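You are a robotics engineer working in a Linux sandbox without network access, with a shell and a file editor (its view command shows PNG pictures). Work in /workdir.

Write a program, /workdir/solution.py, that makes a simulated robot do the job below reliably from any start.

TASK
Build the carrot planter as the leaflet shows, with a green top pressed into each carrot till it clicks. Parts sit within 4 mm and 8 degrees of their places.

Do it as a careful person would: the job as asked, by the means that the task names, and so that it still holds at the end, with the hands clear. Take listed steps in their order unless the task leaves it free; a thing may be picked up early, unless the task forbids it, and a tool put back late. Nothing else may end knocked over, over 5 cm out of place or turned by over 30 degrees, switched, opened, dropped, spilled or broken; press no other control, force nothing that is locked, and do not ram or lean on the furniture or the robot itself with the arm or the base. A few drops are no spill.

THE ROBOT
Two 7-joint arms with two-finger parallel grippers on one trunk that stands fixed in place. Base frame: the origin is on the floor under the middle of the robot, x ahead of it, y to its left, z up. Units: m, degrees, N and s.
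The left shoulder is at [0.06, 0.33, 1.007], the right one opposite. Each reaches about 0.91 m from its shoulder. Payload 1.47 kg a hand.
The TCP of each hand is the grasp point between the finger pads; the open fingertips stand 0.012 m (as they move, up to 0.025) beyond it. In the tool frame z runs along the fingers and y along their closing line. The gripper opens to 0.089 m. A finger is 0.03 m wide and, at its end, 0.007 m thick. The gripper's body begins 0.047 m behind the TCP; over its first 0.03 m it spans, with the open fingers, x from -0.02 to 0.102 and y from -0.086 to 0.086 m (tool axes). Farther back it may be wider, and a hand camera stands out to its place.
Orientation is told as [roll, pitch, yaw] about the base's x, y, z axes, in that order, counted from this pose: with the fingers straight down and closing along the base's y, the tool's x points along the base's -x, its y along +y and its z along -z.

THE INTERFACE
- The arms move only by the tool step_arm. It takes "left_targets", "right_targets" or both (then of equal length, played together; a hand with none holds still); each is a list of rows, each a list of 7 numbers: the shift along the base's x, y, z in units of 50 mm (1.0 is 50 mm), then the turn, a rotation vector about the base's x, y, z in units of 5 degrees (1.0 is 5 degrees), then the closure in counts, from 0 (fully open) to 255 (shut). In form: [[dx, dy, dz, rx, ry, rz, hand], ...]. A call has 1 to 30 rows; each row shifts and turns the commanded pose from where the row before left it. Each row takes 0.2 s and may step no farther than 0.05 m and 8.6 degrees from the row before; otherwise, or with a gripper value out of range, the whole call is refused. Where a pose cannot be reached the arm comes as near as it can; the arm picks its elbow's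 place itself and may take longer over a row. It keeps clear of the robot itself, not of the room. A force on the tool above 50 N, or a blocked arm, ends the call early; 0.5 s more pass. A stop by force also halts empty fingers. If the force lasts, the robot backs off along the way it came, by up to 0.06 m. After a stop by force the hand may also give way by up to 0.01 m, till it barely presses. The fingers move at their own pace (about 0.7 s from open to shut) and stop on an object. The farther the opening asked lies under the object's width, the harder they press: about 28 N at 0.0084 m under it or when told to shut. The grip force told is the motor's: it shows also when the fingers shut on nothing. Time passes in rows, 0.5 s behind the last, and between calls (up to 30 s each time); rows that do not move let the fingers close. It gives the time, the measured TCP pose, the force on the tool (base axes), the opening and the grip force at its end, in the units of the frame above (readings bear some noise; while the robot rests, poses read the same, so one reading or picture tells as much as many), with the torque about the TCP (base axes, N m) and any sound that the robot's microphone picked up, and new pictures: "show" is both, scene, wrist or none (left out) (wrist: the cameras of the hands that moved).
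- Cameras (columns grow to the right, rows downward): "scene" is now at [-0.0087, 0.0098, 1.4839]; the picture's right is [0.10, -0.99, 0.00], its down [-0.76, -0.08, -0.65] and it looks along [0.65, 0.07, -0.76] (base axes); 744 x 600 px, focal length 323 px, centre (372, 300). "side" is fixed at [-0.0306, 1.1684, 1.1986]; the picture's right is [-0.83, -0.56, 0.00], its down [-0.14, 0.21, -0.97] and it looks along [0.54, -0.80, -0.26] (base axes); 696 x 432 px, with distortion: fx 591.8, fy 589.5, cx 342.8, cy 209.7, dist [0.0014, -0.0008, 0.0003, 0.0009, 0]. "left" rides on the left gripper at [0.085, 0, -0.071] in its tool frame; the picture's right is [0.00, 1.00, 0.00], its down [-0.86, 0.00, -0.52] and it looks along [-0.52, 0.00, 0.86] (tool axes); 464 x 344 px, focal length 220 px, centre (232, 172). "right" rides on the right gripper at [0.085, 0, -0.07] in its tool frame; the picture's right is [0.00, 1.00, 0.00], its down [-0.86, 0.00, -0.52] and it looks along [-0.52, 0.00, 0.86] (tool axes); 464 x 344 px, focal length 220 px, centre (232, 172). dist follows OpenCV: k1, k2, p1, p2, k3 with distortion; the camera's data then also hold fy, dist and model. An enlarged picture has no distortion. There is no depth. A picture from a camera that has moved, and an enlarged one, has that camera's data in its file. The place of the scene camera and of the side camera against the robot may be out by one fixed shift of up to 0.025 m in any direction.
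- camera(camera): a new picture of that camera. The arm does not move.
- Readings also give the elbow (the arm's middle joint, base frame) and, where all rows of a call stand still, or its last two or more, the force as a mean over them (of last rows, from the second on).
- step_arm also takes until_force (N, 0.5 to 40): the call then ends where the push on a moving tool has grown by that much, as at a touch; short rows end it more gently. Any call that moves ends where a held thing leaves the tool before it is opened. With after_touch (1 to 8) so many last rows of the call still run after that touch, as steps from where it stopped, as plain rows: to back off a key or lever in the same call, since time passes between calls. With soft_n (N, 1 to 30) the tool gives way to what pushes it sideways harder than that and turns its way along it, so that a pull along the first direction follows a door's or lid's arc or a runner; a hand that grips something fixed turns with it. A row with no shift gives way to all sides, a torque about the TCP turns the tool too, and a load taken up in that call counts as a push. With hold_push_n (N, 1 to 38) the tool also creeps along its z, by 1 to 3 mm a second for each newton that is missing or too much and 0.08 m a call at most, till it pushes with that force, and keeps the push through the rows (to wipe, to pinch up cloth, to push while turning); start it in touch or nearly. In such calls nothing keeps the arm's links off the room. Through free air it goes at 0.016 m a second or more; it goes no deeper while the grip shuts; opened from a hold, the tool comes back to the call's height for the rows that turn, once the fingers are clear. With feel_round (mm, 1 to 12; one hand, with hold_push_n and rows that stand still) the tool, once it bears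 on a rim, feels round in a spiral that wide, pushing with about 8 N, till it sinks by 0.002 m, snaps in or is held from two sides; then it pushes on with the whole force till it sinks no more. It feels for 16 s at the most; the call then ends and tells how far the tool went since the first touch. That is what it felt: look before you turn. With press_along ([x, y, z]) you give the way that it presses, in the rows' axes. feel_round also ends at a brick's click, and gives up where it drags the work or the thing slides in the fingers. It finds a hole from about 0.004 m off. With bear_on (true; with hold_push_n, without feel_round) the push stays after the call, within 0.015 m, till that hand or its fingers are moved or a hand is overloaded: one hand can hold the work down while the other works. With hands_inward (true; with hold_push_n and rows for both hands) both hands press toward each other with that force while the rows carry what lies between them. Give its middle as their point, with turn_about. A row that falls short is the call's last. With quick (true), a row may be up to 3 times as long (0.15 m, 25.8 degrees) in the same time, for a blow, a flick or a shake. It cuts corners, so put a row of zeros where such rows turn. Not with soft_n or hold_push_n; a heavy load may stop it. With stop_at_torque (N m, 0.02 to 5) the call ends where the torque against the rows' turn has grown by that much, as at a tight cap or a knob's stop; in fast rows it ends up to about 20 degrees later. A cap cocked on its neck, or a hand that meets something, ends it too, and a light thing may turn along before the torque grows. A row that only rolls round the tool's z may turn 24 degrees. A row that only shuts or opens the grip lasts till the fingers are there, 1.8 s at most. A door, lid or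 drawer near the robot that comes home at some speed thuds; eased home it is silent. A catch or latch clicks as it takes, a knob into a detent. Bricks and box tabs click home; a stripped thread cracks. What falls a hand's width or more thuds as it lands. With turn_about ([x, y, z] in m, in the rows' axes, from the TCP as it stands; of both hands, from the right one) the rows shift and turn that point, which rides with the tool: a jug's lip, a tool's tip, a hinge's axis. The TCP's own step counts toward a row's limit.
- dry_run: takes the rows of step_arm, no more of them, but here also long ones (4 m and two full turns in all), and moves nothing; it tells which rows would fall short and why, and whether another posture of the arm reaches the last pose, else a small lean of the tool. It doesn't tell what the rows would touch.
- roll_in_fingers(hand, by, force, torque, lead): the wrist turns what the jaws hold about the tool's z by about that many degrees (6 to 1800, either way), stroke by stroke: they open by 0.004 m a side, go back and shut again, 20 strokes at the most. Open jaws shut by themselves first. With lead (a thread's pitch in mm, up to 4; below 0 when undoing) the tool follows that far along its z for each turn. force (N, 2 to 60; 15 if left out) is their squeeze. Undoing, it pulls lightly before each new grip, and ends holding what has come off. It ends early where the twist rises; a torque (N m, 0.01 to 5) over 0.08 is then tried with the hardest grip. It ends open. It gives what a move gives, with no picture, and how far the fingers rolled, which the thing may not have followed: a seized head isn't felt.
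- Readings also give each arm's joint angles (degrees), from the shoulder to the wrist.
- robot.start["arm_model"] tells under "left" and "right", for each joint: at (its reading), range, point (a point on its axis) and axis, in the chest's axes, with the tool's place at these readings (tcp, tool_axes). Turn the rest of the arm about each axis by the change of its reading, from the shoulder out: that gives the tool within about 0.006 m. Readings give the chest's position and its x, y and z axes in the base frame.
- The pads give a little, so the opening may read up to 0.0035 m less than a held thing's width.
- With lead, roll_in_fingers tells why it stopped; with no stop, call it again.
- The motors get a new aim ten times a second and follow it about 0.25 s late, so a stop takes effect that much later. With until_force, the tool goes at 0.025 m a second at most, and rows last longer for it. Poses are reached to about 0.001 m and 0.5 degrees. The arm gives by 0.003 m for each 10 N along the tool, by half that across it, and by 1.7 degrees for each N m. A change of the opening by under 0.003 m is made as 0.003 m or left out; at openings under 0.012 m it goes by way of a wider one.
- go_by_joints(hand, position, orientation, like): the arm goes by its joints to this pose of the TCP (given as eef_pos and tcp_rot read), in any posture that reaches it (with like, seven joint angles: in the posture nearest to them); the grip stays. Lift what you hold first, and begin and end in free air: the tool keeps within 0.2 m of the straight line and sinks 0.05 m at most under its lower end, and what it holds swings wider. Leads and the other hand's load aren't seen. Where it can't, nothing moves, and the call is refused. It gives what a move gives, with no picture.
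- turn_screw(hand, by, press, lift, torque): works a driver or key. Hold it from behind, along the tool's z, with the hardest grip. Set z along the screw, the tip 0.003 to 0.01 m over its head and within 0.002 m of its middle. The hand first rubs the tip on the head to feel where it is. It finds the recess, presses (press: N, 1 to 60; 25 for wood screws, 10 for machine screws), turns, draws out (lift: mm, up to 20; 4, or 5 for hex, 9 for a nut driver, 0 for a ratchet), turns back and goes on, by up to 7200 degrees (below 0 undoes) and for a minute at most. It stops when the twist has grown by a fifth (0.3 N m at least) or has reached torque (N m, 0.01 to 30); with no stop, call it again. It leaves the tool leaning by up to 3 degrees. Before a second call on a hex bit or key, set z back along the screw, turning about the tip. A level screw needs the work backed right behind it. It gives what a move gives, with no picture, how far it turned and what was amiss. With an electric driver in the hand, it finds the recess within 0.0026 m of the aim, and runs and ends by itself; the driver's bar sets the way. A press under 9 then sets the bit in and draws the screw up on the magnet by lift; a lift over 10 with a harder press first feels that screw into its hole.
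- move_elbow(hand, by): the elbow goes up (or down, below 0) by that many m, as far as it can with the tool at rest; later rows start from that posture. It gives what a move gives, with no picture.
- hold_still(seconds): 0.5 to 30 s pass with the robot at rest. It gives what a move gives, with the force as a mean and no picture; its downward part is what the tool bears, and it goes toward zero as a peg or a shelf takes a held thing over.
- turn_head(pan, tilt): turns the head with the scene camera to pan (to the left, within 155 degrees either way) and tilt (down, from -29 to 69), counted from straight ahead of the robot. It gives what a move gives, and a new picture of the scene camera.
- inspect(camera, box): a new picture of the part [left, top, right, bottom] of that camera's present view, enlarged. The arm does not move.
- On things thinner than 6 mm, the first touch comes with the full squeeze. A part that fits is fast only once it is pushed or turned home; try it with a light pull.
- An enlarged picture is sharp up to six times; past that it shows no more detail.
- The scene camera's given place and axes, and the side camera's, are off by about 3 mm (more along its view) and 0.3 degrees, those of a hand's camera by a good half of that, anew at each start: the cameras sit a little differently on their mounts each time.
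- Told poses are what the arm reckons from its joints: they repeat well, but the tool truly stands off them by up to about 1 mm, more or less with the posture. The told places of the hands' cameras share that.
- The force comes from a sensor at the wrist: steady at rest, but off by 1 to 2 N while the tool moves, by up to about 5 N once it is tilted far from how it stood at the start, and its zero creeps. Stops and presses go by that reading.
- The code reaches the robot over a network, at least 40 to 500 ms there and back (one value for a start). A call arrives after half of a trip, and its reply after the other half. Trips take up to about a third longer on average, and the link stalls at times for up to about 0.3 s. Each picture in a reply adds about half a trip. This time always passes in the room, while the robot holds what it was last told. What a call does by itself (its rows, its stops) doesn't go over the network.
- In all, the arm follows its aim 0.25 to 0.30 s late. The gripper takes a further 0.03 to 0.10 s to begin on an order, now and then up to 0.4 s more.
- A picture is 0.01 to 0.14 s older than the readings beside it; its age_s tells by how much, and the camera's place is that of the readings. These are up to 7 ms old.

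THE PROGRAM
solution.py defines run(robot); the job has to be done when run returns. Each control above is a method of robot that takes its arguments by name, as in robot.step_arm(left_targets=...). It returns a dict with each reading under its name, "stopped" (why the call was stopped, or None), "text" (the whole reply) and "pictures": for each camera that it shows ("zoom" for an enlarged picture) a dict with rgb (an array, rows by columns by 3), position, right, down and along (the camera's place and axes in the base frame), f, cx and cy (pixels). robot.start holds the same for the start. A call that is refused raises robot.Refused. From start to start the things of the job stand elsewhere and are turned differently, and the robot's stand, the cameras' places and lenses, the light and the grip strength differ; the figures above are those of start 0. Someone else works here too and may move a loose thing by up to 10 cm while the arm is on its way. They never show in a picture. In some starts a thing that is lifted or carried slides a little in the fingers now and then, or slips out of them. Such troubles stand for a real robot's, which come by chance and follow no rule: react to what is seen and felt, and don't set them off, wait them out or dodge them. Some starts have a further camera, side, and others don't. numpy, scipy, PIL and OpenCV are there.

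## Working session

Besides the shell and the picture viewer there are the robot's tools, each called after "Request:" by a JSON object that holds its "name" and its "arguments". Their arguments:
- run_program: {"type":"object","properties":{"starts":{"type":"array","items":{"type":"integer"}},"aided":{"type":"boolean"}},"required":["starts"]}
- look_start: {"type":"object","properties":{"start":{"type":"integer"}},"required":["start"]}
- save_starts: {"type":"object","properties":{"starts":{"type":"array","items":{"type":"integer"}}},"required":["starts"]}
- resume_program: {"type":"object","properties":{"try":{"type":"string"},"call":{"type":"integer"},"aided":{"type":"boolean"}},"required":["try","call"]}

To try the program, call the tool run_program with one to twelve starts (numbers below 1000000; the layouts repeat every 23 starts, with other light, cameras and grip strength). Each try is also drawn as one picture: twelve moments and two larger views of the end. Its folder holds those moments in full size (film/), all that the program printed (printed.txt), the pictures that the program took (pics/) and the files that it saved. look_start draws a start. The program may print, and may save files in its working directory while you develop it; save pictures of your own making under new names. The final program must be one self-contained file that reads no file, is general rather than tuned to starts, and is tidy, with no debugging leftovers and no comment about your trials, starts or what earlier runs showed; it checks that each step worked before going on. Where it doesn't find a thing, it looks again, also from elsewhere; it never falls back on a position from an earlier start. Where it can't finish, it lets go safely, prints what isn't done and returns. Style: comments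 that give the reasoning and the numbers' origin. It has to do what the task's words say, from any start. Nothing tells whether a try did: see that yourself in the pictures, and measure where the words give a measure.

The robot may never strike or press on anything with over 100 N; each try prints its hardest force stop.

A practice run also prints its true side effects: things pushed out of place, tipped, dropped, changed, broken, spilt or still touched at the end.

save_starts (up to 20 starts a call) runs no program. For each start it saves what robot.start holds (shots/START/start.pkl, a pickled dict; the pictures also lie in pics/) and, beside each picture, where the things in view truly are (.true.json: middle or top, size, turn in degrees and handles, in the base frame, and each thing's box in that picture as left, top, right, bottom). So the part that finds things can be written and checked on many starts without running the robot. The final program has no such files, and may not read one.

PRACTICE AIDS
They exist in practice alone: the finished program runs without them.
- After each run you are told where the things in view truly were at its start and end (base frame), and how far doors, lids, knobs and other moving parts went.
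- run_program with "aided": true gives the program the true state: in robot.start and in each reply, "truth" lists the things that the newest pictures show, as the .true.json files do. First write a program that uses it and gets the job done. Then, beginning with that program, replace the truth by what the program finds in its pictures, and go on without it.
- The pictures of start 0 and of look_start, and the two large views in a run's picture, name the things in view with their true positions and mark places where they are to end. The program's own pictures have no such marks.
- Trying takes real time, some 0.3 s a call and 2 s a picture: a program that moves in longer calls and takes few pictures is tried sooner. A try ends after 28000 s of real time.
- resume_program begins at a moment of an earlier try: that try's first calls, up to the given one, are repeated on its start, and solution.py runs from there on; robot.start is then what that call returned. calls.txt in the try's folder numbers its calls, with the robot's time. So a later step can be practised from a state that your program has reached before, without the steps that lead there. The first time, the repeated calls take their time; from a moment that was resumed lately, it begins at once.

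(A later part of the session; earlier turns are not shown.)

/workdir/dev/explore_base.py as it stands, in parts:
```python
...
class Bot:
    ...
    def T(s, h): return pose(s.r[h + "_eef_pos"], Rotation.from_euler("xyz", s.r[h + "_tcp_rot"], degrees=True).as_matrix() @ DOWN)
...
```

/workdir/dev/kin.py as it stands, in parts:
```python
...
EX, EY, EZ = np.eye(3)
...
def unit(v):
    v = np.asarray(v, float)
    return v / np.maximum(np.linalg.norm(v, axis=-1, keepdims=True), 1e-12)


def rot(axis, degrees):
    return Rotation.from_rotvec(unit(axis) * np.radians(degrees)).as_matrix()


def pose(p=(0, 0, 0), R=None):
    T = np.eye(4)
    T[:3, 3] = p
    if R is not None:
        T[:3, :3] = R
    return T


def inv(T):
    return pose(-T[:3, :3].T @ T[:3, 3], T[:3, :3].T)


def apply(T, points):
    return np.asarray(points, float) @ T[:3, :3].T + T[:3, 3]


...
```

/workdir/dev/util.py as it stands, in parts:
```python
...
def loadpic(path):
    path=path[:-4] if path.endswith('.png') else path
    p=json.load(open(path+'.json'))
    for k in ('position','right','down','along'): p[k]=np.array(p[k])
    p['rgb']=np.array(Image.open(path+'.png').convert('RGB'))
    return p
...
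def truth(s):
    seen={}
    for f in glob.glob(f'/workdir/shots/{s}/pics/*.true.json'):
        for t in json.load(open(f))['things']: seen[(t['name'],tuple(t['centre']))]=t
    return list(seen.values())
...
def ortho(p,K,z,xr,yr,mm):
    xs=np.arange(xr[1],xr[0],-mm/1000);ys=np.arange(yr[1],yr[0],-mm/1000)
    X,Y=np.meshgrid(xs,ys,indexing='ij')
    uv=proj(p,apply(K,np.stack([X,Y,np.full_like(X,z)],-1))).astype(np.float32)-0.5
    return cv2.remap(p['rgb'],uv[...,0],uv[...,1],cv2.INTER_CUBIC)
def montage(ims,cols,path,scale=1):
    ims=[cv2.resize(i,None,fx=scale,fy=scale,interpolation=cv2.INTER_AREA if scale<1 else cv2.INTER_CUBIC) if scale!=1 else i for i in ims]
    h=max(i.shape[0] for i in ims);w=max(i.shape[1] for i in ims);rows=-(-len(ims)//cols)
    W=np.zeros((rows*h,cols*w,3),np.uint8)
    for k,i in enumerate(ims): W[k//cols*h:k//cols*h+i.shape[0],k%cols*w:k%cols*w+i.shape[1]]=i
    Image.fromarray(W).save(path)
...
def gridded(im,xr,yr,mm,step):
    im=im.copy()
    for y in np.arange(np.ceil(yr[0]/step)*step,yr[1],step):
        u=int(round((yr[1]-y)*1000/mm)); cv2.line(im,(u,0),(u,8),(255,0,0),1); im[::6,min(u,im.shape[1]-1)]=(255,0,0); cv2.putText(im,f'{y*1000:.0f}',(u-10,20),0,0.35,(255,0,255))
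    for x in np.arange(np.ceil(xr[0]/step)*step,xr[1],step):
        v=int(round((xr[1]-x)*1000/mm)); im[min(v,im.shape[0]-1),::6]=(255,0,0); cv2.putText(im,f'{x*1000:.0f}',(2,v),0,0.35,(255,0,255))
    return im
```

View /workdir/pics/m1.png

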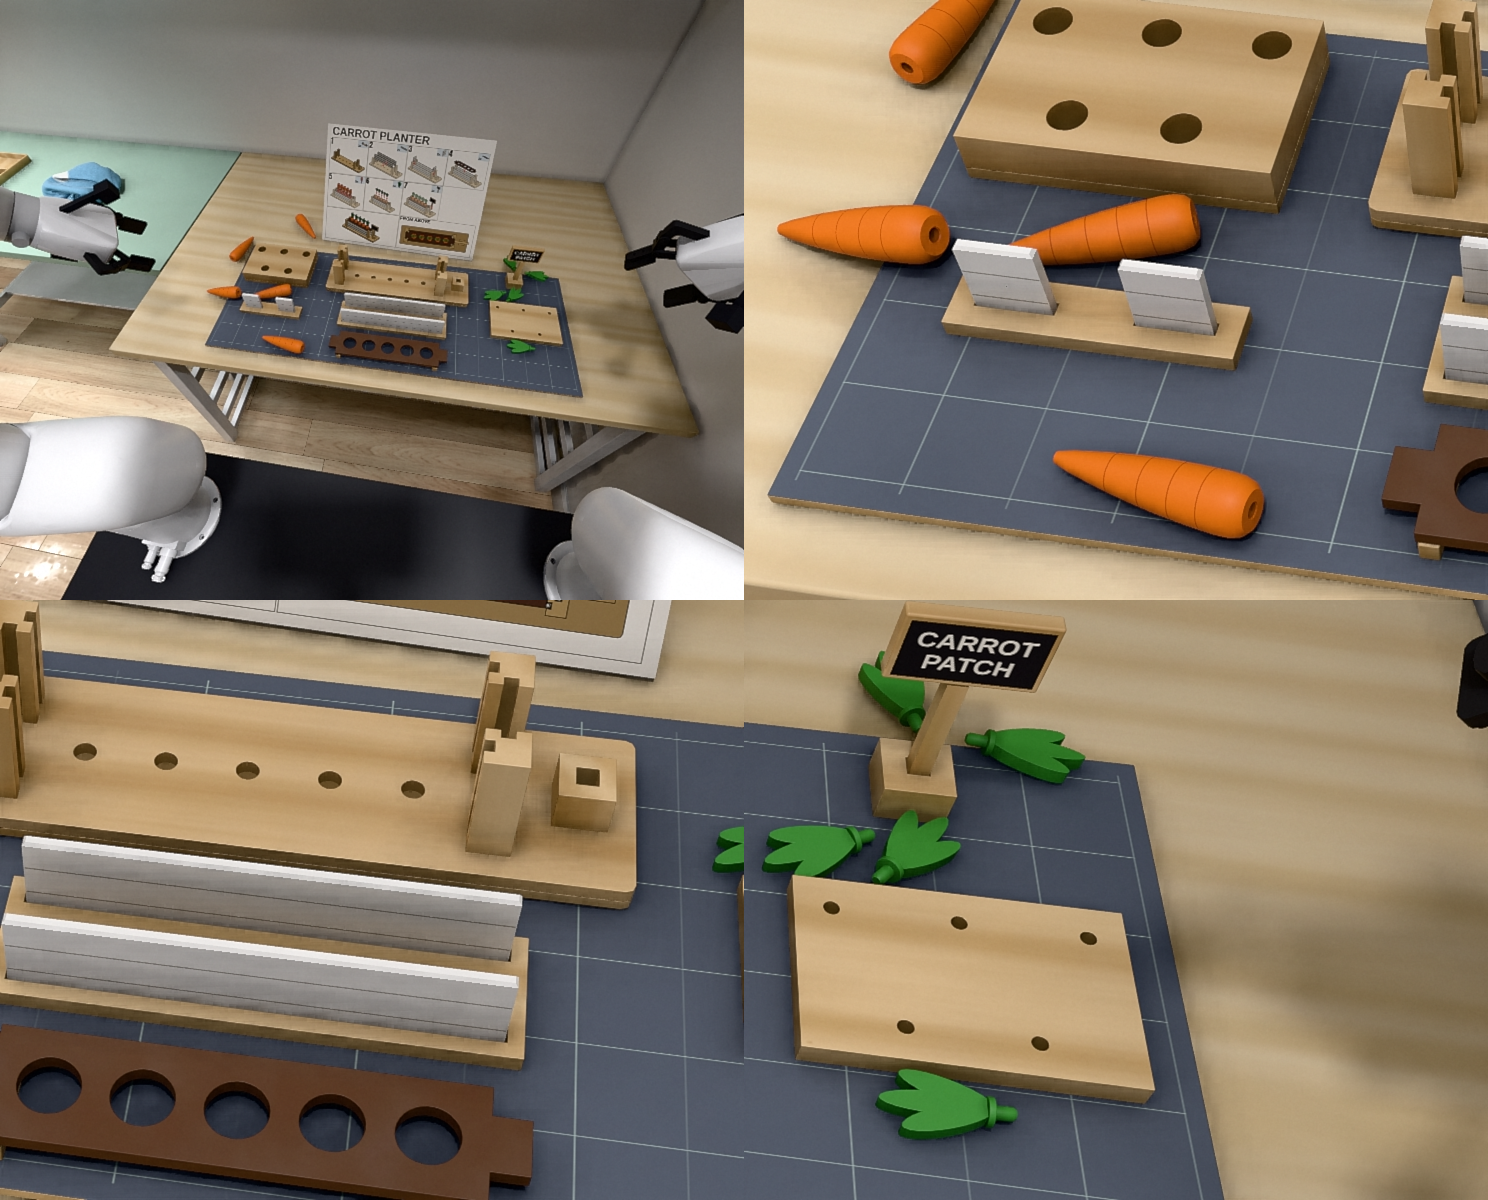

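```bash
cd /workdir/dev; cat > fitkit.py <<'EOF'
from util import *
from scipy.spatial import ConvexHull
import sys
D0=dict(vc=14,pitch=40,rh=5.5,zb=19,bu=49,bv0=-176,bv1=166,zp=85,pu0=15,pu1=36,pv0=108,pv1=130,gu=24,gw=7.6,gv=117,ev=119,ew=7.6,eu=20.5,
 sv=-148,sh=14,zs=44,sq=5.7,
 tu=-77,tv=-306,tdu=49,tdv=78,zt=11,thu=32,thv=60,thr=4.5,
 cu=9,cv=308,cdu=58,cdv=86,zc=33,chu=31,chv=60,chr=10,
 su=-129,sv2=290,sdu=17,sdv=74,zsr=10,lu=-113,lv=0,ldu=37,ldv=126,zl=10,
 mu0=-241,mu1=91,mv0=-409,mv1=409,zm=0,gu_=47,gv_=-290,gh=17,zg=24,
 ou=-200,ov=0,oyaw=0,ow=29,ol=107,ot=14,oL=129,orad=15,opitch=40,oz=20)
def rect(u,v,du,dv): return [(u-du,v-dv),(u+du,v-dv),(u+du,v+dv),(u-du,v+dv)]
def circ(u,v,r,n=16):
    r=r/np.cos(np.pi/n); return [(u+r*np.cos(a),v+r*np.sin(a)) for a in np.arange(n)*2*np.pi/n]
def loops(D):
    d=type('o',(),D); L=[]  # name, outline, ztop, zbottom(None: hole)
    L.append(('base',rect(0,(d.bv0+d.bv1)/2,d.bu,(d.bv1-d.bv0)/2),d.zb,0))
    for i in range(-2,3): L.append(('bh',circ(0,d.vc+i*d.pitch,d.rh),d.zb,None))
    for a in (1,-1):
        for b in (1,-1):
            o=[(d.pu0,d.pv0),(d.gu-d.gw/2,d.pv0),(d.gu-d.gw/2,d.gv),(d.gu+d.gw/2,d.gv),(d.gu+d.gw/2,d.pv0),(d.pu1,d.pv0),(d.pu1,d.pv1),(d.pu0,d.pv1),(d.pu0,d.ev+d.ew/2),(d.eu,d.ev+d.ew/2),(d.eu,d.ev-d.ew/2),(d.pu0,d.ev-d.ew/2)]
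            L.append(('post',[(a*u,d.vc+b*v) for u,v in o][::a*b],d.zp,d.zb))
    L.append(('sock',rect(0,d.sv,d.sh,d.sh),d.zs,d.zb)); L.append(('sockh',rect(0,d.sv,d.sq,d.sq),d.zs,None))
    for n,u,v,du,dv,z,hu,hv,r in (('tb',d.tu,d.tv,d.tdu,d.tdv,d.zt,d.thu,d.thv,d.thr),('cb',d.cu,d.cv,d.cdu,d.cdv,d.zc,d.chu,d.chv,d.chr)):
        L.append((n,rect(u,v,du,dv),z,0))
        for a,b in ((1,-1),(1,0),(1,1),(-1,-.5),(-1,.5)): L.append((n+'h',circ(u+a*hu,v+b*hv,r),z,None))
    L.append(('sr',rect(d.su,d.sv2,d.sdu,d.sdv),d.zsr,0));L.append(('lr',rect(d.lu,d.lv,d.ldu,d.ldv),d.zl,0))
    L.append(('mat',rect((d.mu0+d.mu1)/2,(d.mv0+d.mv1)/2,(d.mu1-d.mu0)/2,(d.mv1-d.mv0)/2),d.zm,-8))
    L.append(('stand',rect(d.gu_,d.gv_,d.gh,d.gh),d.zg,0))
    R=rot(EZ,d.oyaw)[:2,:2]; tf=lambda o:(np.array(o)@R.T+[d.ou,d.ov]).tolist()
    o=[(d.ot,-d.oL),(d.ot,-d.ol),(d.ow,-d.ol),(d.ow,d.ol),(d.ot,d.ol),(d.ot,d.oL)];o+=[(-u,-v) for u,v in o]
    L.append(('soil',tf(o),d.oz,12))
    for i in range(-2,3): L.append(('soilh',tf(circ(0,i*d.opitch,d.orad,24)),d.oz,None))
    return L
counts={}
def samples(D):
    P=[];T=[];N=[]
    for k,(n,o,z,zb) in enumerate(loops(D)):
        o=np.c_[np.array(o,float),np.full(len(o),z)]
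        for j,(a,b) in enumerate(zip(o,np.roll(o,-1,0))):
            l=np.linalg.norm(b-a)
            if (k,j) not in counts:
                m=max(1,int(l/(2.2 if l<40 else 5))); t=(np.arange(m)+.5)/m
                if n.endswith('h') and n!='sockh': t=np.array([.5])
                if n=='base': t=t[(t*l>9)&((1-t)*l>9)]
                counts[k,j]=t
            t=counts[k,j]; P.append(a+t[:,None]*(b-a)); T.append(np.tile((b-a)/l,(len(t),1))); N+=[n]*len(t)
    return np.vstack(P)/1000,np.vstack(T),np.array(N)
def box(c,h): return np.array([[c[0]+a*h[0],c[1]+b*h[1],c[2]+e*h[2]] for a in(1,-1) for b in(1,-1) for e in(1,-1)])/1000
def solids(D):
    S=[np.vstack([np.c_[o,np.full(len(o),z)],np.c_[o,np.full(len(o),zb)]])/1000 for n,o,z,zb in loops(D) if zb is not None]
    S+=[box((-90,0,27),(3,116,27)),box((-136,0,27),(3,116,27)),box((-129,250,27),(3,20,27)),box((-129,330,27),(3,20,27)),box((47,-290,107),(5,36,20)),box((47,-290,50),(5,5,50))]
    return [np.unique(ConvexHull(s).equations.round(7),axis=0) for s in S]
def blocked(P,eye,S):
    out=np.zeros(len(P),bool)
    for E in S:
        a=P@E[:,:3].T+E[:,3]+0.0002; b=E[:,:3]@eye+E[:,3]+0.0002
        t=a/np.where(a==b,1e-12,a-b)
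        t0=np.where(a>0,np.where(b>0,2,t),0).max(1); t1=np.where((b>0)&(a<=0),t,1).min(1)
        out|=t0<t1
    return out
def find(img,uv,n,R):
    s=np.arange(-R-1,R+1.01,0.5); t=np.c_[-n[:,1],n[:,0]]
    prof=0
    for k in (-2,0,2):
        g=(uv[:,None]+s[None,:,None]*n[:,None]+k*t[:,None]-0.5).astype(np.float32)
        prof=prof+cv2.remap(img,g[...,0],g[...,1],cv2.INTER_CUBIC)/3
    G=np.linalg.norm(prof[:,2:]-prof[:,:-2],axis=2); s=s[1:-1]
    pk=(G[:,1:-1]>=G[:,:-2])&(G[:,1:-1]>G[:,2:])&(G[:,1:-1]>5)
    sc=np.where(pk,np.minimum(G[:,1:-1],14)*np.exp(-.5*(s[1:-1]/(R*0.6))**2),0)
    i=sc.argmax(1);r=np.arange(len(i));a,b,c=G[r,i],G[r,i+1],G[r,i+2]
    return s[i+1]+0.25*(a-c)/np.minimum(a-2*b+c,-1e-6),sc.max(1)>0,b
def camT(p):
    return pose(p['position'],Rotation.from_matrix(np.array([p['right'],p['down'],p['along']]).T).as_matrix())
def ex(x): return pose(x[:3],Rotation.from_rotvec(x[3:6]).as_matrix())
def pr(p,C,X,fs=0):
    d=apply(inv(C),X); return np.c_[p['cx']+p['f']*(1+fs)*d[:,0]/d[:,2],p['cy']+p['f']*(1+fs)*d[:,1]/d[:,2]],d[:,2]
def fit(G,K0,D,free=True,sched=(8,6,4,3,2,1.5,1,1,.7,.7)):
    names=list(D); cams=['left','right','scene']
    pics=[]
    for gi,g in enumerate(G):
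        c=[i for i,n in enumerate(cams) if n in g[0].split('/')[-1]][0]
        for f in g:
            p=loadpic(f);p['img']=cv2.GaussianBlur(p['rgb'].astype(np.float32),(0,0),0.8);p['g']=gi;p['c']=c;p['full']='zoom' not in f;pics.append(p)
    nD=len(names); x=np.r_[[D[n] for n in names],np.zeros(3+21+6*len(G))].astype(float); x0=x.copy()
    sig=np.r_[[5 if free else 1e-3]*nD,[.01,.01,.02],[.002]*3+[.003]*3+[.002],[.002]*3+[.003]*3+[.002],[.02]*3+[.006]*3+[.002],([.0005]*3+[.001]*3)*len(G)]
    def KT(x): return K0@pose([x[nD],x[nD+1],0],rot(EZ,np.degrees(x[nD+2])))
    def CT(x,p): return inv(KT(x))@camT(p)@ex(x[nD+3+7*p['c']:])@ex(x[nD+24+6*p['g']:]),x[nD+9+7*p['c']]
    for it,mm in enumerate(sched):
        D=dict(zip(names,x));P,T,N=samples(D);S=solids(D)
        dP=np.stack([(samples(dict(D,**{n:D[n]+.01}))[0]-P)/.01 for n in names],-1)
        H=np.diag(1/sig**2);g=(x0-x)/sig**2;allr=[]
        for p in pics:
            C,fs=CT(x,p);uv,z=pr(p,C,P,fs);h,w=p['rgb'].shape[:2]
            ok=(z>.05)&(uv[:,0]>4)&(uv[:,0]<w-4)&(uv[:,1]>4)&(uv[:,1]<h-4)
            if p['full'] and p['c']<2: ok&=(uv[:,1]<205)|(abs(uv[:,0]-232)<75)
            ok&=~blocked(P,C[:3,3],S);k=np.flatnonzero(ok);p['uv']=uv[k];p['ok']=np.zeros(len(k),bool);p['C']=C
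            if len(k)<3: continue
            t=unit(pr(p,C,P[k]+T[k]*1e-4,fs)[0]-uv[k]);n=np.c_[-t[:,1],t[:,0]]
            ppm=p['f']/z[k]/1000; R=max(2,np.ceil(mm*(2.5 if p['c']==2 and it<3 else 1)*np.median(ppm)))
            e,good,st=find(p['img'],uv[k],n,R)
            J=np.zeros((len(k),len(x)))
            JX=np.stack([((pr(p,C,P[k]+1e-5*a,fs)[0]-uv[k])*n).sum(1)/1e-5 for a in np.eye(3)],1)
            J[:,:nD]=np.einsum('ij,ijk->ik',JX,dP[k])
            for j in [*range(nD,nD+3),*range(nD+3+7*p['c'],nD+10+7*p['c']),*range(nD+24+6*p['g'],nD+30+6*p['g'])]:
                y=x.copy();y[j]+=1e-6;C2,f2=CT(y,p);J[:,j]=((pr(p,C2,P[k],f2)[0]-uv[k])*n).sum(1)/1e-6
            w_=good/(1+(e/max(0.5,R/4))**2)**2/(0.5**2+(0.08*ppm)**2)*(0.01 if p['c']==2 and it<4 else 1)
            p['ok']=good&(abs(e)<1)
            H+=J.T@(J*w_[:,None]);g+=J.T@(w_*e)
            if not p['full']: allr+=list(zip(N[k][good],(e/ppm)[good]))
        x=x+np.linalg.solve(H,g)
    print('median mm',{str(n):round(float(np.median([abs(e) for m,e in allr if m==n] or [0])),2) for n in sorted(set(N))})
    print({n:round(float(v),2) for n,v in zip(names,x)})
    print('kit',KT(x)[:3,3],np.degrees(np.arctan2(KT(x)[1,0],KT(x)[0,0])));print('cams',x[nD+3:nD+24].reshape(3,7)*1000);print('view rms',np.sqrt(((x[nD+24:].reshape(-1,6)*1000)**2).mean(0)))
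    return dict(zip(names,x)),pics,KT(x),x[nD+24:].reshape(-1,6)
def draw(p,s=1):
    im=cv2.resize(p['rgb'],None,fx=s,fy=s,interpolation=cv2.INTER_CUBIC)
    for (u,v),o in zip(p['uv'],p['ok']): cv2.circle(im,(int(u*s),int(v*s)),1,(0,255,0) if o else (255,0,0),-1)
    return im
if __name__=='__main__':
    G=pickle.load(open('groups7.pkl','rb'))
    D,pics,K,V=fit(G,pose([0.626,0.027,0.748]),D0,sched=(8,8,6,6,4,4,3,3,2,1.5,1,1,.7,.7))
    print(V*1000)
    pickle.dump((D,[{k:v for k,v in p.items() if k!='img'} for p in pics[::1]][0:0],K,[p['C'] for p in pics]),open('fit7.pkl','wb'))
    montage([draw(p) for p in pics[-3:]]+[draw(pics[25],1.6)],2,'../pics/m1.png')
EOF
time python3 fitkit.py
```

```text
median mm {'base': 0.06, 'bh': 0.2, 'cb': 0.05, 'cbh': 0.05, 'lr': 0.1, 'mat': 0.07, 'post': 0.07, 'sock': 0.06, 'sockh': 0.05, 'soil': 0.04, 'soilh': 0.06, 'sr': 0.06, 'stand': 0.05, 'tb': 0.06, 'tbh': 0.06}
{'vc': 15.45, 'pitch': 41.21, 'rh': 5.87, 'zb': 18.35, 'bu': 49.47, 'bv0': -176.93, 'bv1': 165.07, 'zp': 83.65, 'pu0': 14.88, 'pu1': 36.53, 'pv0': 110.17, 'pv1': 131.75, 'gu': 25.72, 'gw': 7.27, 'gv': 115.12, 'ev': 120.98, 'ew': 7.22, 'eu': 19.82, 'sv': -149.19, 'sh': 13.74, 'zs': 41.99, 'sq': 5.58, 'tu': -76.79, 'tv': -305.68, 'tdu': 49.97, 'tdv': 77.25, 'zt': 14.06, 'thu': 32.23, 'thv': 59.54, 'thr': 3.84, 'cu': 7.52, 'cv': 307.91, 'cdu': 54.51, 'cdv': 85.15, 'zc': 33.87, 'chu': 32.23, 'chv': 59.52, 'chr': 10.4, 'su': -128.41, 'sv2': 289.33, 'sdu': 16.17, 'sdv': 73.34, 'zsr': 4.97, 'lu': -113.46, 'lv': 0.44, 'ldu': 34.86, 'ldv': 126.13, 'zl': 9.91, 'mu0': -243.31, 'mu1': 84.33, 'mv0': -409.87, 'mv1': 411.99, 'zm': 1.56, 'gu_': 44.63, 'gv_': -290.85, 'gh': 17.52, 'zg': 23.89, 'ou': -200.99, 'ov': 0.44, 'oyaw': -0.01, 'ow': 29.06, 'ol': 111.84, 'ot': 14.15, 'oL': 129.73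, 'orad': 14.76, 'opitch': 42.31, 'oz': 20.29}
kit [0.6261 0.0274 0.748 ] 0.12223576980075557
cams [[ -0.8331  -0.0617   0.3799  -0.973    3.8718   1.1423   0.0776]
 [ -3.216   -0.4832  -2.3181  -1.4784   2.5443   1.7719  -0.0521]
 [ -9.2363 -16.4286  -0.0594 -14.4219   9.4318   6.1584   1.1305]]
view rms [0.8845 0.7756 1.0509 1.2508 1.2943 1.2117]
[[ 1.7293 -0.9075  1.1955 -0.9883 -0.0709 -1.089 ]
 [ 1.6019  0.1057  1.1545 -0.3352 -0.9048  0.8958]
 [-0.9809 -0.5171 -0.6125  0.0063 -1.2335 -0.4707]
 [ 0.4534  0.1625 -1.006   1.1139  0.1694  2.3329]
 [-0.207  -0.9057 -1.4466 -1.9792  1.3674 -1.2883]
 [-0.5831  1.2097  0.3995  0.6591 -0.59    0.7204]
 [-0.4876 -0.156  -0.3943 -0.1718 -1.4803 -0.4992]
 [-0.4212  1.1451  0.7057  0.8877  1.501   0.384 ]
 [-1.157  -0.1406  0.0276  0.6985  1.6714 -0.8583]
 [-0.9037  0.6975 -0.069  -0.1154 -1.7912 -0.9928]
 [ 1.0144  1.8601  2.0872  1.286  -0.718  -0.95  ]
 [ 0.6334  0.1124 -0.2561  0.7159  1.8517  0.5295]
 [-0.6958 -0.6153 -1.8774  0.6291 -0.5189 -0.9354]
 [-1.2436 -0.9455 -1.423  -3.7996  2.3837  3.4711]
 [-0.2516 -0.8517 -0.4313 -0.0223  0.9798 -0.4772]
 [ 0.3968  0.0336  0.2055 -0.5124  0.1396 -0.3073]
 [ 0.8494 -0.3207  1.6188  1.6542 -2.0426 -0.1411]
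 [-0.0058 -0.0102 -0.0002 -0.4006  0.262   0.1712]]
real	0m19.314s
user	0m32.133s
sys	0m0.332s
```

View /workdir/pics/m1.png

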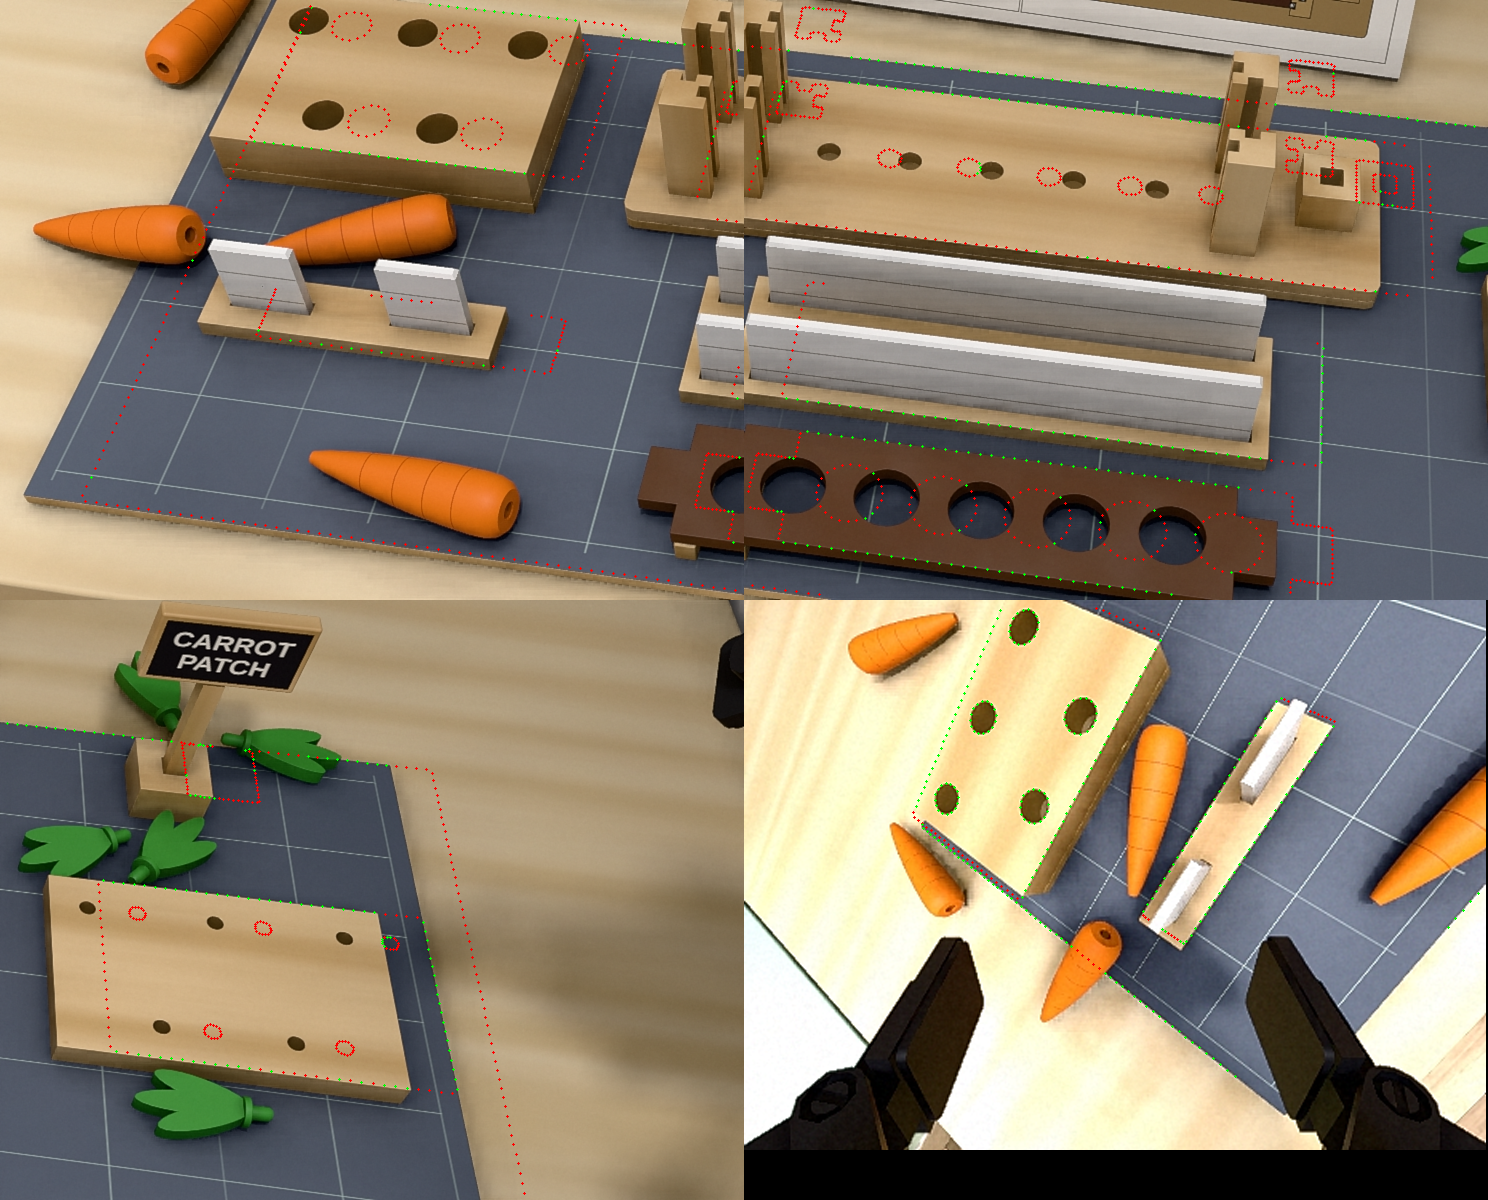

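```bash
cd /workdir/dev; python3 - <<'EOF'
import re
s=open('fitkit.py').read()
s=s.replace("p['full']='zoom' not in f;pics.append(p)","p['full']='zoom' not in f;pics.append(p)\n            if c==2: p['position']=p['position']+shift")
s=s.replace("def fit(G,K0,D,free=True,","def fit(G,K0,D,free=True,shift=0,")
s=s.replace("[5 if free else 1e-3]*nD","[5 if free and n not in ('oL','ow','zm','oz','ov') else 1e-3 for n in names]")
open('fitkit.py','w').write(s)
EOF
python3 - <<'EOF'
from fitkit import *
G=pickle.load(open('groups7.pkl','rb'))
p=loadpic(G[-1][2]); X=onz(p,(247,170),0.748+0.018); print(X); shift=np.array([0.626,0.027+0.015,0.766])-X; print(shift)
D=dict(D0,vc=15,pitch=42,rh=5.8,zb=18,bu=49,bv0=-176,bv1=165,zp=83,pu0=14.8,pu1=36.3,pv0=111,pv1=132.5,gu=25.6,gw=7.2,gv=116.5,ev=122,ew=7.2,eu=19.8,sv=-149,sh=13.7,zs=42,sq=5.6,tu=-77,tv=-306,tdu=50,tdv=77.5,zt=14,thu=32.5,thr=3.85,cu=8,cv=308,cdu=56,cdv=84,zc=34,chu=32.5,chr=10.4,zsr=10,sdu=16,sdv=72,ldu=35,mu0=-243,mu1=84,mv0=-410,mv1=410,gu_=45,gh=17.5,ou=-201,ol=111,orad=14.7)
D,pics,K,V=fit(G,pose([0.626,0.027,0.748]),D,shift=shift,sched=(6,6,4,4,3,3,3,2,2,2,1.5,1.5,1,1,.7,.7))
print(V*1000)
pickle.dump((D,K,[p['C'] for p in pics]),open('fit7.pkl','wb'))
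montage([draw(p) for p in pics[-3:]]+[draw(pics[55],1.6)],2,'../pics/m1.png')
EOF
```

```text
[0.6239 0.0727 0.766 ]
[ 0.0021 -0.0307  0.    ]
median mm {'base': 0.07, 'bh': 0.34, 'cb': 0.04, 'cbh': 0.05, 'lr': 0.05, 'mat': 0.04, 'post': 0.1, 'sock': 0.1, 'sockh': 0.09, 'soil': 0.08, 'soilh': 0.05, 'sr': 0.03, 'stand': 0.05, 'tb': 0.06, 'tbh': 0.07}
{'vc': 16.98, 'pitch': 40.52, 'rh': 5.96, 'zb': 16.27, 'bu': 50.09, 'bv0': -175.05, 'bv1': 163.09, 'zp': 82.26, 'pu0': 15.04, 'pu1': 36.96, 'pv0': 109.2, 'pv1': 131.11, 'gu': 26.09, 'gw': 7.32, 'gv': 114.3, 'ev': 120.18, 'ew': 7.21, 'eu': 20.03, 'sv': -147.16, 'sh': 13.87, 'zs': 40.21, 'sq': 5.6, 'tu': -77.47, 'tv': -305.03, 'tdu': 50.4, 'tdv': 77.84, 'zt': 12.2, 'thu': 32.48, 'thv': 59.99, 'thr': 3.85, 'cu': 7.55, 'cv': 305.47, 'cdu': 55.02, 'cdv': 82.46, 'zc': 32.22, 'chu': 32.51, 'chv': 60.01, 'chr': 10.46, 'su': -130.16, 'sv2': 290.46, 'sdu': 15.73, 'sdv': 72.26, 'zsr': 10.25, 'lu': -114.34, 'lv': 0.06, 'ldu': 35.43, 'ldv': 125.44, 'zl': 10.05, 'mu0': -244.97, 'mu1': 84.96, 'mv0': -409.83, 'mv1': 410.39, 'zm': -0.0, 'gu_': 45.08, 'gv_': -290.04, 'gh': 17.7, 'zg': 22.09, 'ou': -202.25, 'ov': -0.0, 'oyaw': 0.01, 'ow': 29.0, 'ol': 111.26, 'ot': 14.04, 'oL': 129.0, 'orad': 14.67, 'opitch': 42.09, 'oz': 20.0}
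kit [0.627  0.0268 0.748 ] 0.1593710807231563
cams [[  0.7295  -1.0269   0.8941  -0.2317   2.2862   0.489   -0.7756]
 [ -2.8471  -1.1069  -1.2886  -1.9588   1.2953   0.1361  -3.1599]
 [-10.571   -3.7386   9.1792  -2.7266   5.8715   4.6445  -2.1947]]
view rms [0.4745 0.4734 1.2189 1.1638 1.3171 0.5612]
[[ 0.0346 -0.1603  2.2043 -0.3672  0.0613 -0.3453]
 [ 0.2835 -0.1139 -0.8025  0.6046  0.191   0.4084]
 [-0.2812  0.7025 -0.2426  0.1105 -0.6155 -0.3455]
 [ 0.2941 -0.3617 -0.5327  0.4825  0.6591  0.7445]
 [ 0.2169  0.0902  0.0871 -1.068   0.1231 -0.4924]
 [ 0.1763 -0.0814 -0.5614 -0.1682 -0.2689  0.7168]
 [-0.1987  0.2895  0.0407  0.4617 -0.181   0.0774]
 [-0.5836 -0.1861  0.3397 -0.5752  0.3067 -1.0002]
 [ 0.1035 -0.2431 -0.4768  0.4937 -0.0213  0.291 ]
 [ 1.6202 -1.1253  4.1091 -3.977  -4.8294 -1.0577]
 [-0.2813  0.9127 -0.6542  2.2686 -0.4103 -0.4232]
 [-0.1935  0.2535 -0.7106  0.1836  0.6568  0.2405]
 [-0.6322  0.3863 -1.0329  0.5513  0.4785 -0.1586]
 [-0.1798  0.4135 -0.7463  0.4541  1.9916  1.0969]
 [-0.0694  0.0688 -0.7334  0.3142  0.3729 -0.2364]
 [-0.0476 -0.1632 -0.4752 -0.1851  1.1694  0.4397]
 [-0.3944 -0.8151  0.1627  0.1736  0.7128  0.1132]
 [-0.0067 -0.0023  0.0057 -0.0758  0.163   0.1291]]
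```

View /workdir/pics/m1.png

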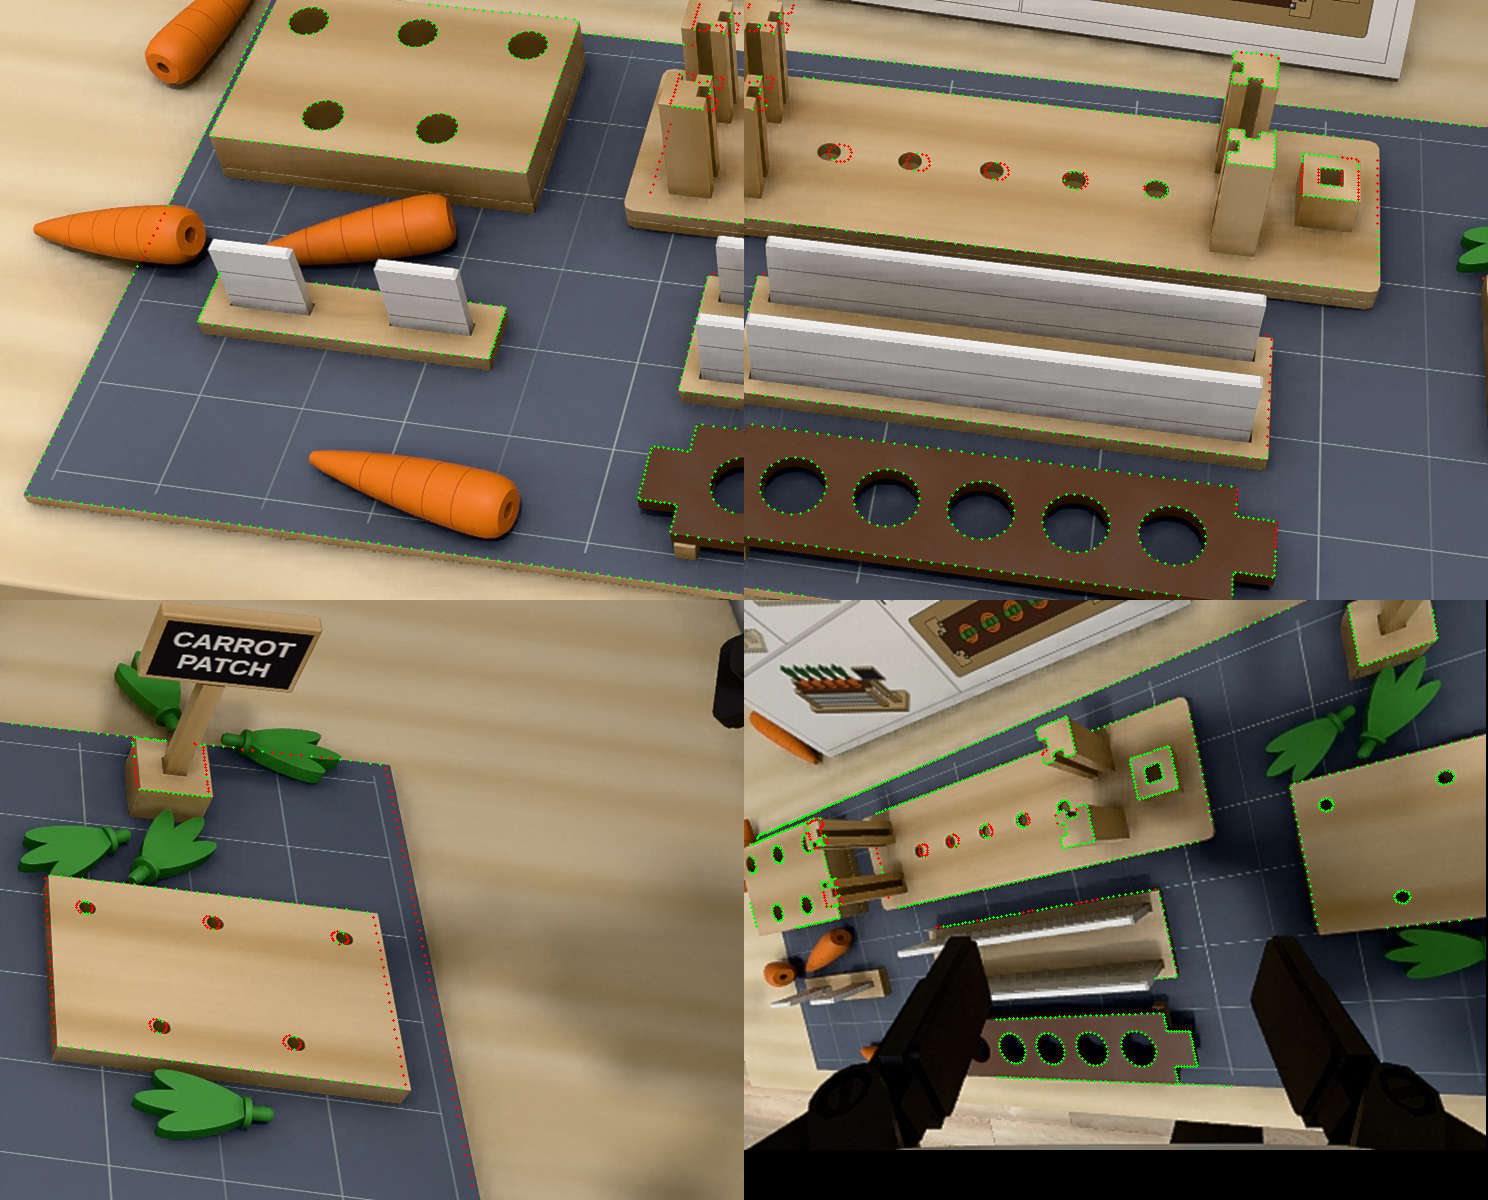

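```bash
cd /workdir/dev; sed -i 's/\[.003\]\*3+\[.002\]/[.003]*3+[.00001]/g; s/\[.006\]\*3+\[.002\]/[.006]*3+[.00001]/' fitkit.py; python3 - <<'EOF'
from fitkit import *
G=pickle.load(open('groups7.pkl','rb'))
p=loadpic(G[-1][2]); X=onz(p,(247,170),0.748+0.016); shift=np.array([0.627,0.027+0.020,0.764])-X; print(shift)
D=dict(D0,vc=20,pitch=42,rh=6,zb=16,bu=50,bv0=-175,bv1=175,zp=82,pu0=15,pu1=37,pv0=112,pv1=134,gu=26,gw=7.2,gv=117,ev=123,ew=7.2,eu=20,sv=-147,sh=14,zs=40,sq=5.6,tu=-77.5,tv=-305,tdu=50.3,tdv=77.8,zt=12,thu=32.5,thr=3.85,cu=7.5,cv=305,cdu=55,cdv=82.5,zc=32,chu=32.5,chr=10.5,zsr=10,su=-130,sdu=15.6,sdv=72,ldu=35.5,lu=-114.3,ldv=125.5,mu0=-245,mu1=85,mv0=-410,mv1=410,gu_=45,gh=17.6,zg=22,ou=-202,ol=111.2,orad=14.7,opitch=42)
D,pics,K,V=fit(G,pose([0.627,0.027,0.748]),D,shift=shift,sched=(5,4,4,3,3,3,2,2,2,1.5,1.5,1,1,.7,.7))
print(V*1000)
pickle.dump((D,K,[p['C'] for p in pics]),open('fit7.pkl','wb'))
print([round(p['ok'].mean(),2) for p in pics[-4:]])
EOF
```

```text
[ 0.0013 -0.0259  0.    ]
median mm {'base': 0.04, 'bh': 0.06, 'cb': 0.04, 'cbh': 0.05, 'lr': 0.03, 'mat': 0.04, 'post': 0.06, 'sock': 0.11, 'sockh': 0.06, 'soil': 0.08, 'soilh': 0.05, 'sr': 0.03, 'stand': 0.06, 'tb': 0.05, 'tbh': 0.09}
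{'vc': 20.07, 'pitch': 42.07, 'rh': 5.98, 'zb': 16.19, 'bu': 50.1, 'bv0': -175.2, 'bv1': 175.28, 'zp': 82.25, 'pu0': 15.05, 'pu1': 37.03, 'pv0': 112.22, 'pv1': 134.16, 'gu': 26.08, 'gw': 7.29, 'gv': 117.25, 'ev': 123.22, 'ew': 7.35, 'eu': 20.08, 'sv': -147.23, 'sh': 13.89, 'zs': 40.22, 'sq': 5.63, 'tu': -77.65, 'tv': -305.36, 'tdu': 50.48, 'tdv': 77.97, 'zt': 12.16, 'thu': 32.54, 'thv': 60.09, 'thr': 3.86, 'cu': 7.51, 'cv': 305.43, 'cdu': 55.05, 'cdv': 82.51, 'zc': 32.28, 'chu': 32.53, 'chv': 60.05, 'chr': 10.46, 'su': -130.24, 'sv2': 290.41, 'sdu': 15.74, 'sdv': 72.29, 'zsr': 10.26, 'lu': -115.18, 'lv': 0.03, 'ldu': 34.71, 'ldv': 125.44, 'zl': 10.13, 'mu0': -245.04, 'mu1': 84.97, 'mv0': -410.33, 'mv1': 410.39, 'zm': -0.0, 'gu_': 45.05, 'gv_': -290.34, 'gh': 17.72, 'zg': 22.15, 'ou': -202.36, 'ov': -0.0, 'oyaw': 0.01, 'ow': 29.0, 'ol': 111.23, 'ot': 14.03, 'oL': 129.0, 'orad': 14.66, 'opitch': 42.06, 'oz': 20.0}
kit [0.6274 0.027  0.748 ] 0.1320726095143856
cams [[ 0.5129 -1.1957  0.317  -0.0179  2.145   1.0124 -0.0003]
 [-3.1191 -0.8901 -2.5394 -1.2546  1.7292  0.8103 -0.0007]
 [-5.0582 -2.3291  8.3502 -0.9317  4.8784  4.9459  0.0002]]
view rms [0.2328 0.4779 0.5665 1.1859 0.4777 0.4354]
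[[ 0.0306 -0.6358 -0.2162  0.5634 -0.2078 -0.3378]
 [ 0.1366 -0.0456 -0.3414  0.099  -0.048   0.3596]
 [-0.0254  0.5625  0.0062  0.0406 -0.4352 -0.2892]
 [ 0.2225  0.0514 -0.0094  0.559   0.4388  0.8321]
 [ 0.0856  0.225   0.4359 -0.8543  0.4369 -0.3429]
 [-0.0063  0.1018 -0.0607 -0.1173 -0.4966  0.5941]
 [-0.1356  0.1387  0.0525  0.2579  0.0745  0.1132]
 [-0.1031 -0.4969  0.3838 -1.1793  0.4523 -1.0777]
 [-0.1731  0.0241 -0.2308  0.629   0.0234  0.2613]
 [ 0.4732 -1.3071  1.9305 -3.7589 -1.4442  0.017 ]
 [-0.2423  0.2339 -0.5536  0.7064  0.1354 -0.2803]
 [-0.1247  0.0225 -0.4613 -0.0128 -0.0856  0.1574]
 [-0.6424  0.0115 -0.4129  0.5318  0.4457 -0.0785]
 [ 0.0117  0.2742 -0.0767  0.0555  0.4206  0.468 ]
 [ 0.1515  0.017  -0.5748  0.4062 -0.2231 -0.2937]
 [ 0.3005 -0.3531 -0.4866 -0.6345  0.3436  0.3971]
 [-0.1222  1.0457  0.4762  2.568   0.5993 -0.2974]
 [-0.0032 -0.0014  0.0052 -0.0259  0.1355  0.1374]]
[np.float64(0.89), np.float64(0.99), np.float64(0.99), np.float64(0.97)]
```

```bash
cd /workdir/dev
cat >> util.py <<'EOF'
def calpics():
    G=pickle.load(open('/workdir/dev/groups7.pkl','rb')); D,K,Cs=pickle.load(open('/workdir/dev/fit7.pkl','rb')); out=[];i=0
    for g in G:
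        out.append([])
        for f in g:
            p=loadpic(f);C=Cs[i];i+=1
            p.update(position=C[:3,3],right=C[:3,0],down=C[:3,1],along=C[:3,2]);out[-1].append(p)
    return out,K
def orthom(ps,*a):
    im=ortho(ps[0],*a)
    for p in ps[1:]:
        m=ortho(dict(p,rgb=np.full_like(p['rgb'],255)),*a)>254; im=np.where(m,ortho(p,*a),im)
    return im
EOF
python3 - <<'EOF'
from util import *
G,K=calpics()
for t in truth(7): print(t['name'],(apply(inv(K),t['centre'])*1000).round(1),t['yaw'],t['tilt'])
ims=[]
T=pose([-0.004,-0.242,0],rot(EZ,-154+90+180))
a=(0.0105,(-0.04,0.04),(-0.03,0.03),0.125)
for g in (14,15,17): ims.append(gridded(orthom(G[g],T,*a),a[1],a[2],a[3],0.01))
montage(ims,3,'../pics/m1.png')
ims=[]
T=pose([0.040,-0.29,0],np.array([[0,0,1],[0,1,0],[-1,0,0.]]).T)
a=(0.0,(0.0,0.14),(-0.05,0.05),0.22)
ims.append(gridded(orthom(G[17],T,*a),a[1],a[2],a[3],0.01))
T=pose([-0.133,0.25,0],np.array([[0,0,1],[0,1,0],[-1,0,0.]]).T)
a=(0.0,(0.0,0.07),(-0.025,0.025),0.11)
ims.append(gridded(orthom(G[17],T,*a),a[1],a[2],a[3],0.01))
ims.append(np.vstack([G[5][2]['rgb'],G[12][4]['rgb']])[:640])
montage(ims,3,'../pics/m2.png')
EOF
```

```text
long side panel [-91.4   0.2  27. ] -90.0 0
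short end panel [-129.8  250.3   27. ] -90.0 0
long side panel [-137.4    0.3   27. ] -90.0 0
short end panel [-129.6  330.3   27. ] -90.0 0
soil board [-201.4    0.4   16. ] -90.0 0
wooden carrot [ 64.6 433.8   4. ] 67.0 85
wooden carrot [-85.7 304.2  12. ] 18.0 85
wooden carrot [174.3 283.6   4. ] -51.0 85
wooden carrot [-218.8  233.5   12. ] -12.0 85
wooden carrot [-97.4 425.2   9. ] -10.0 74
garden sign [  45.  -290.1   63. ] -90.0 0
carrot top [  -3.9 -242.     6. ] -154.0 93
carrot top [   2. -288.    6.] 51.0 93
carrot top [ 121.9 -293.3   -2. ] 105.0 93
carrot top [  80.8 -351.2    6. ] -4.0 93
carrot top [-147.1 -291.7    6. ] 180.0 93
```

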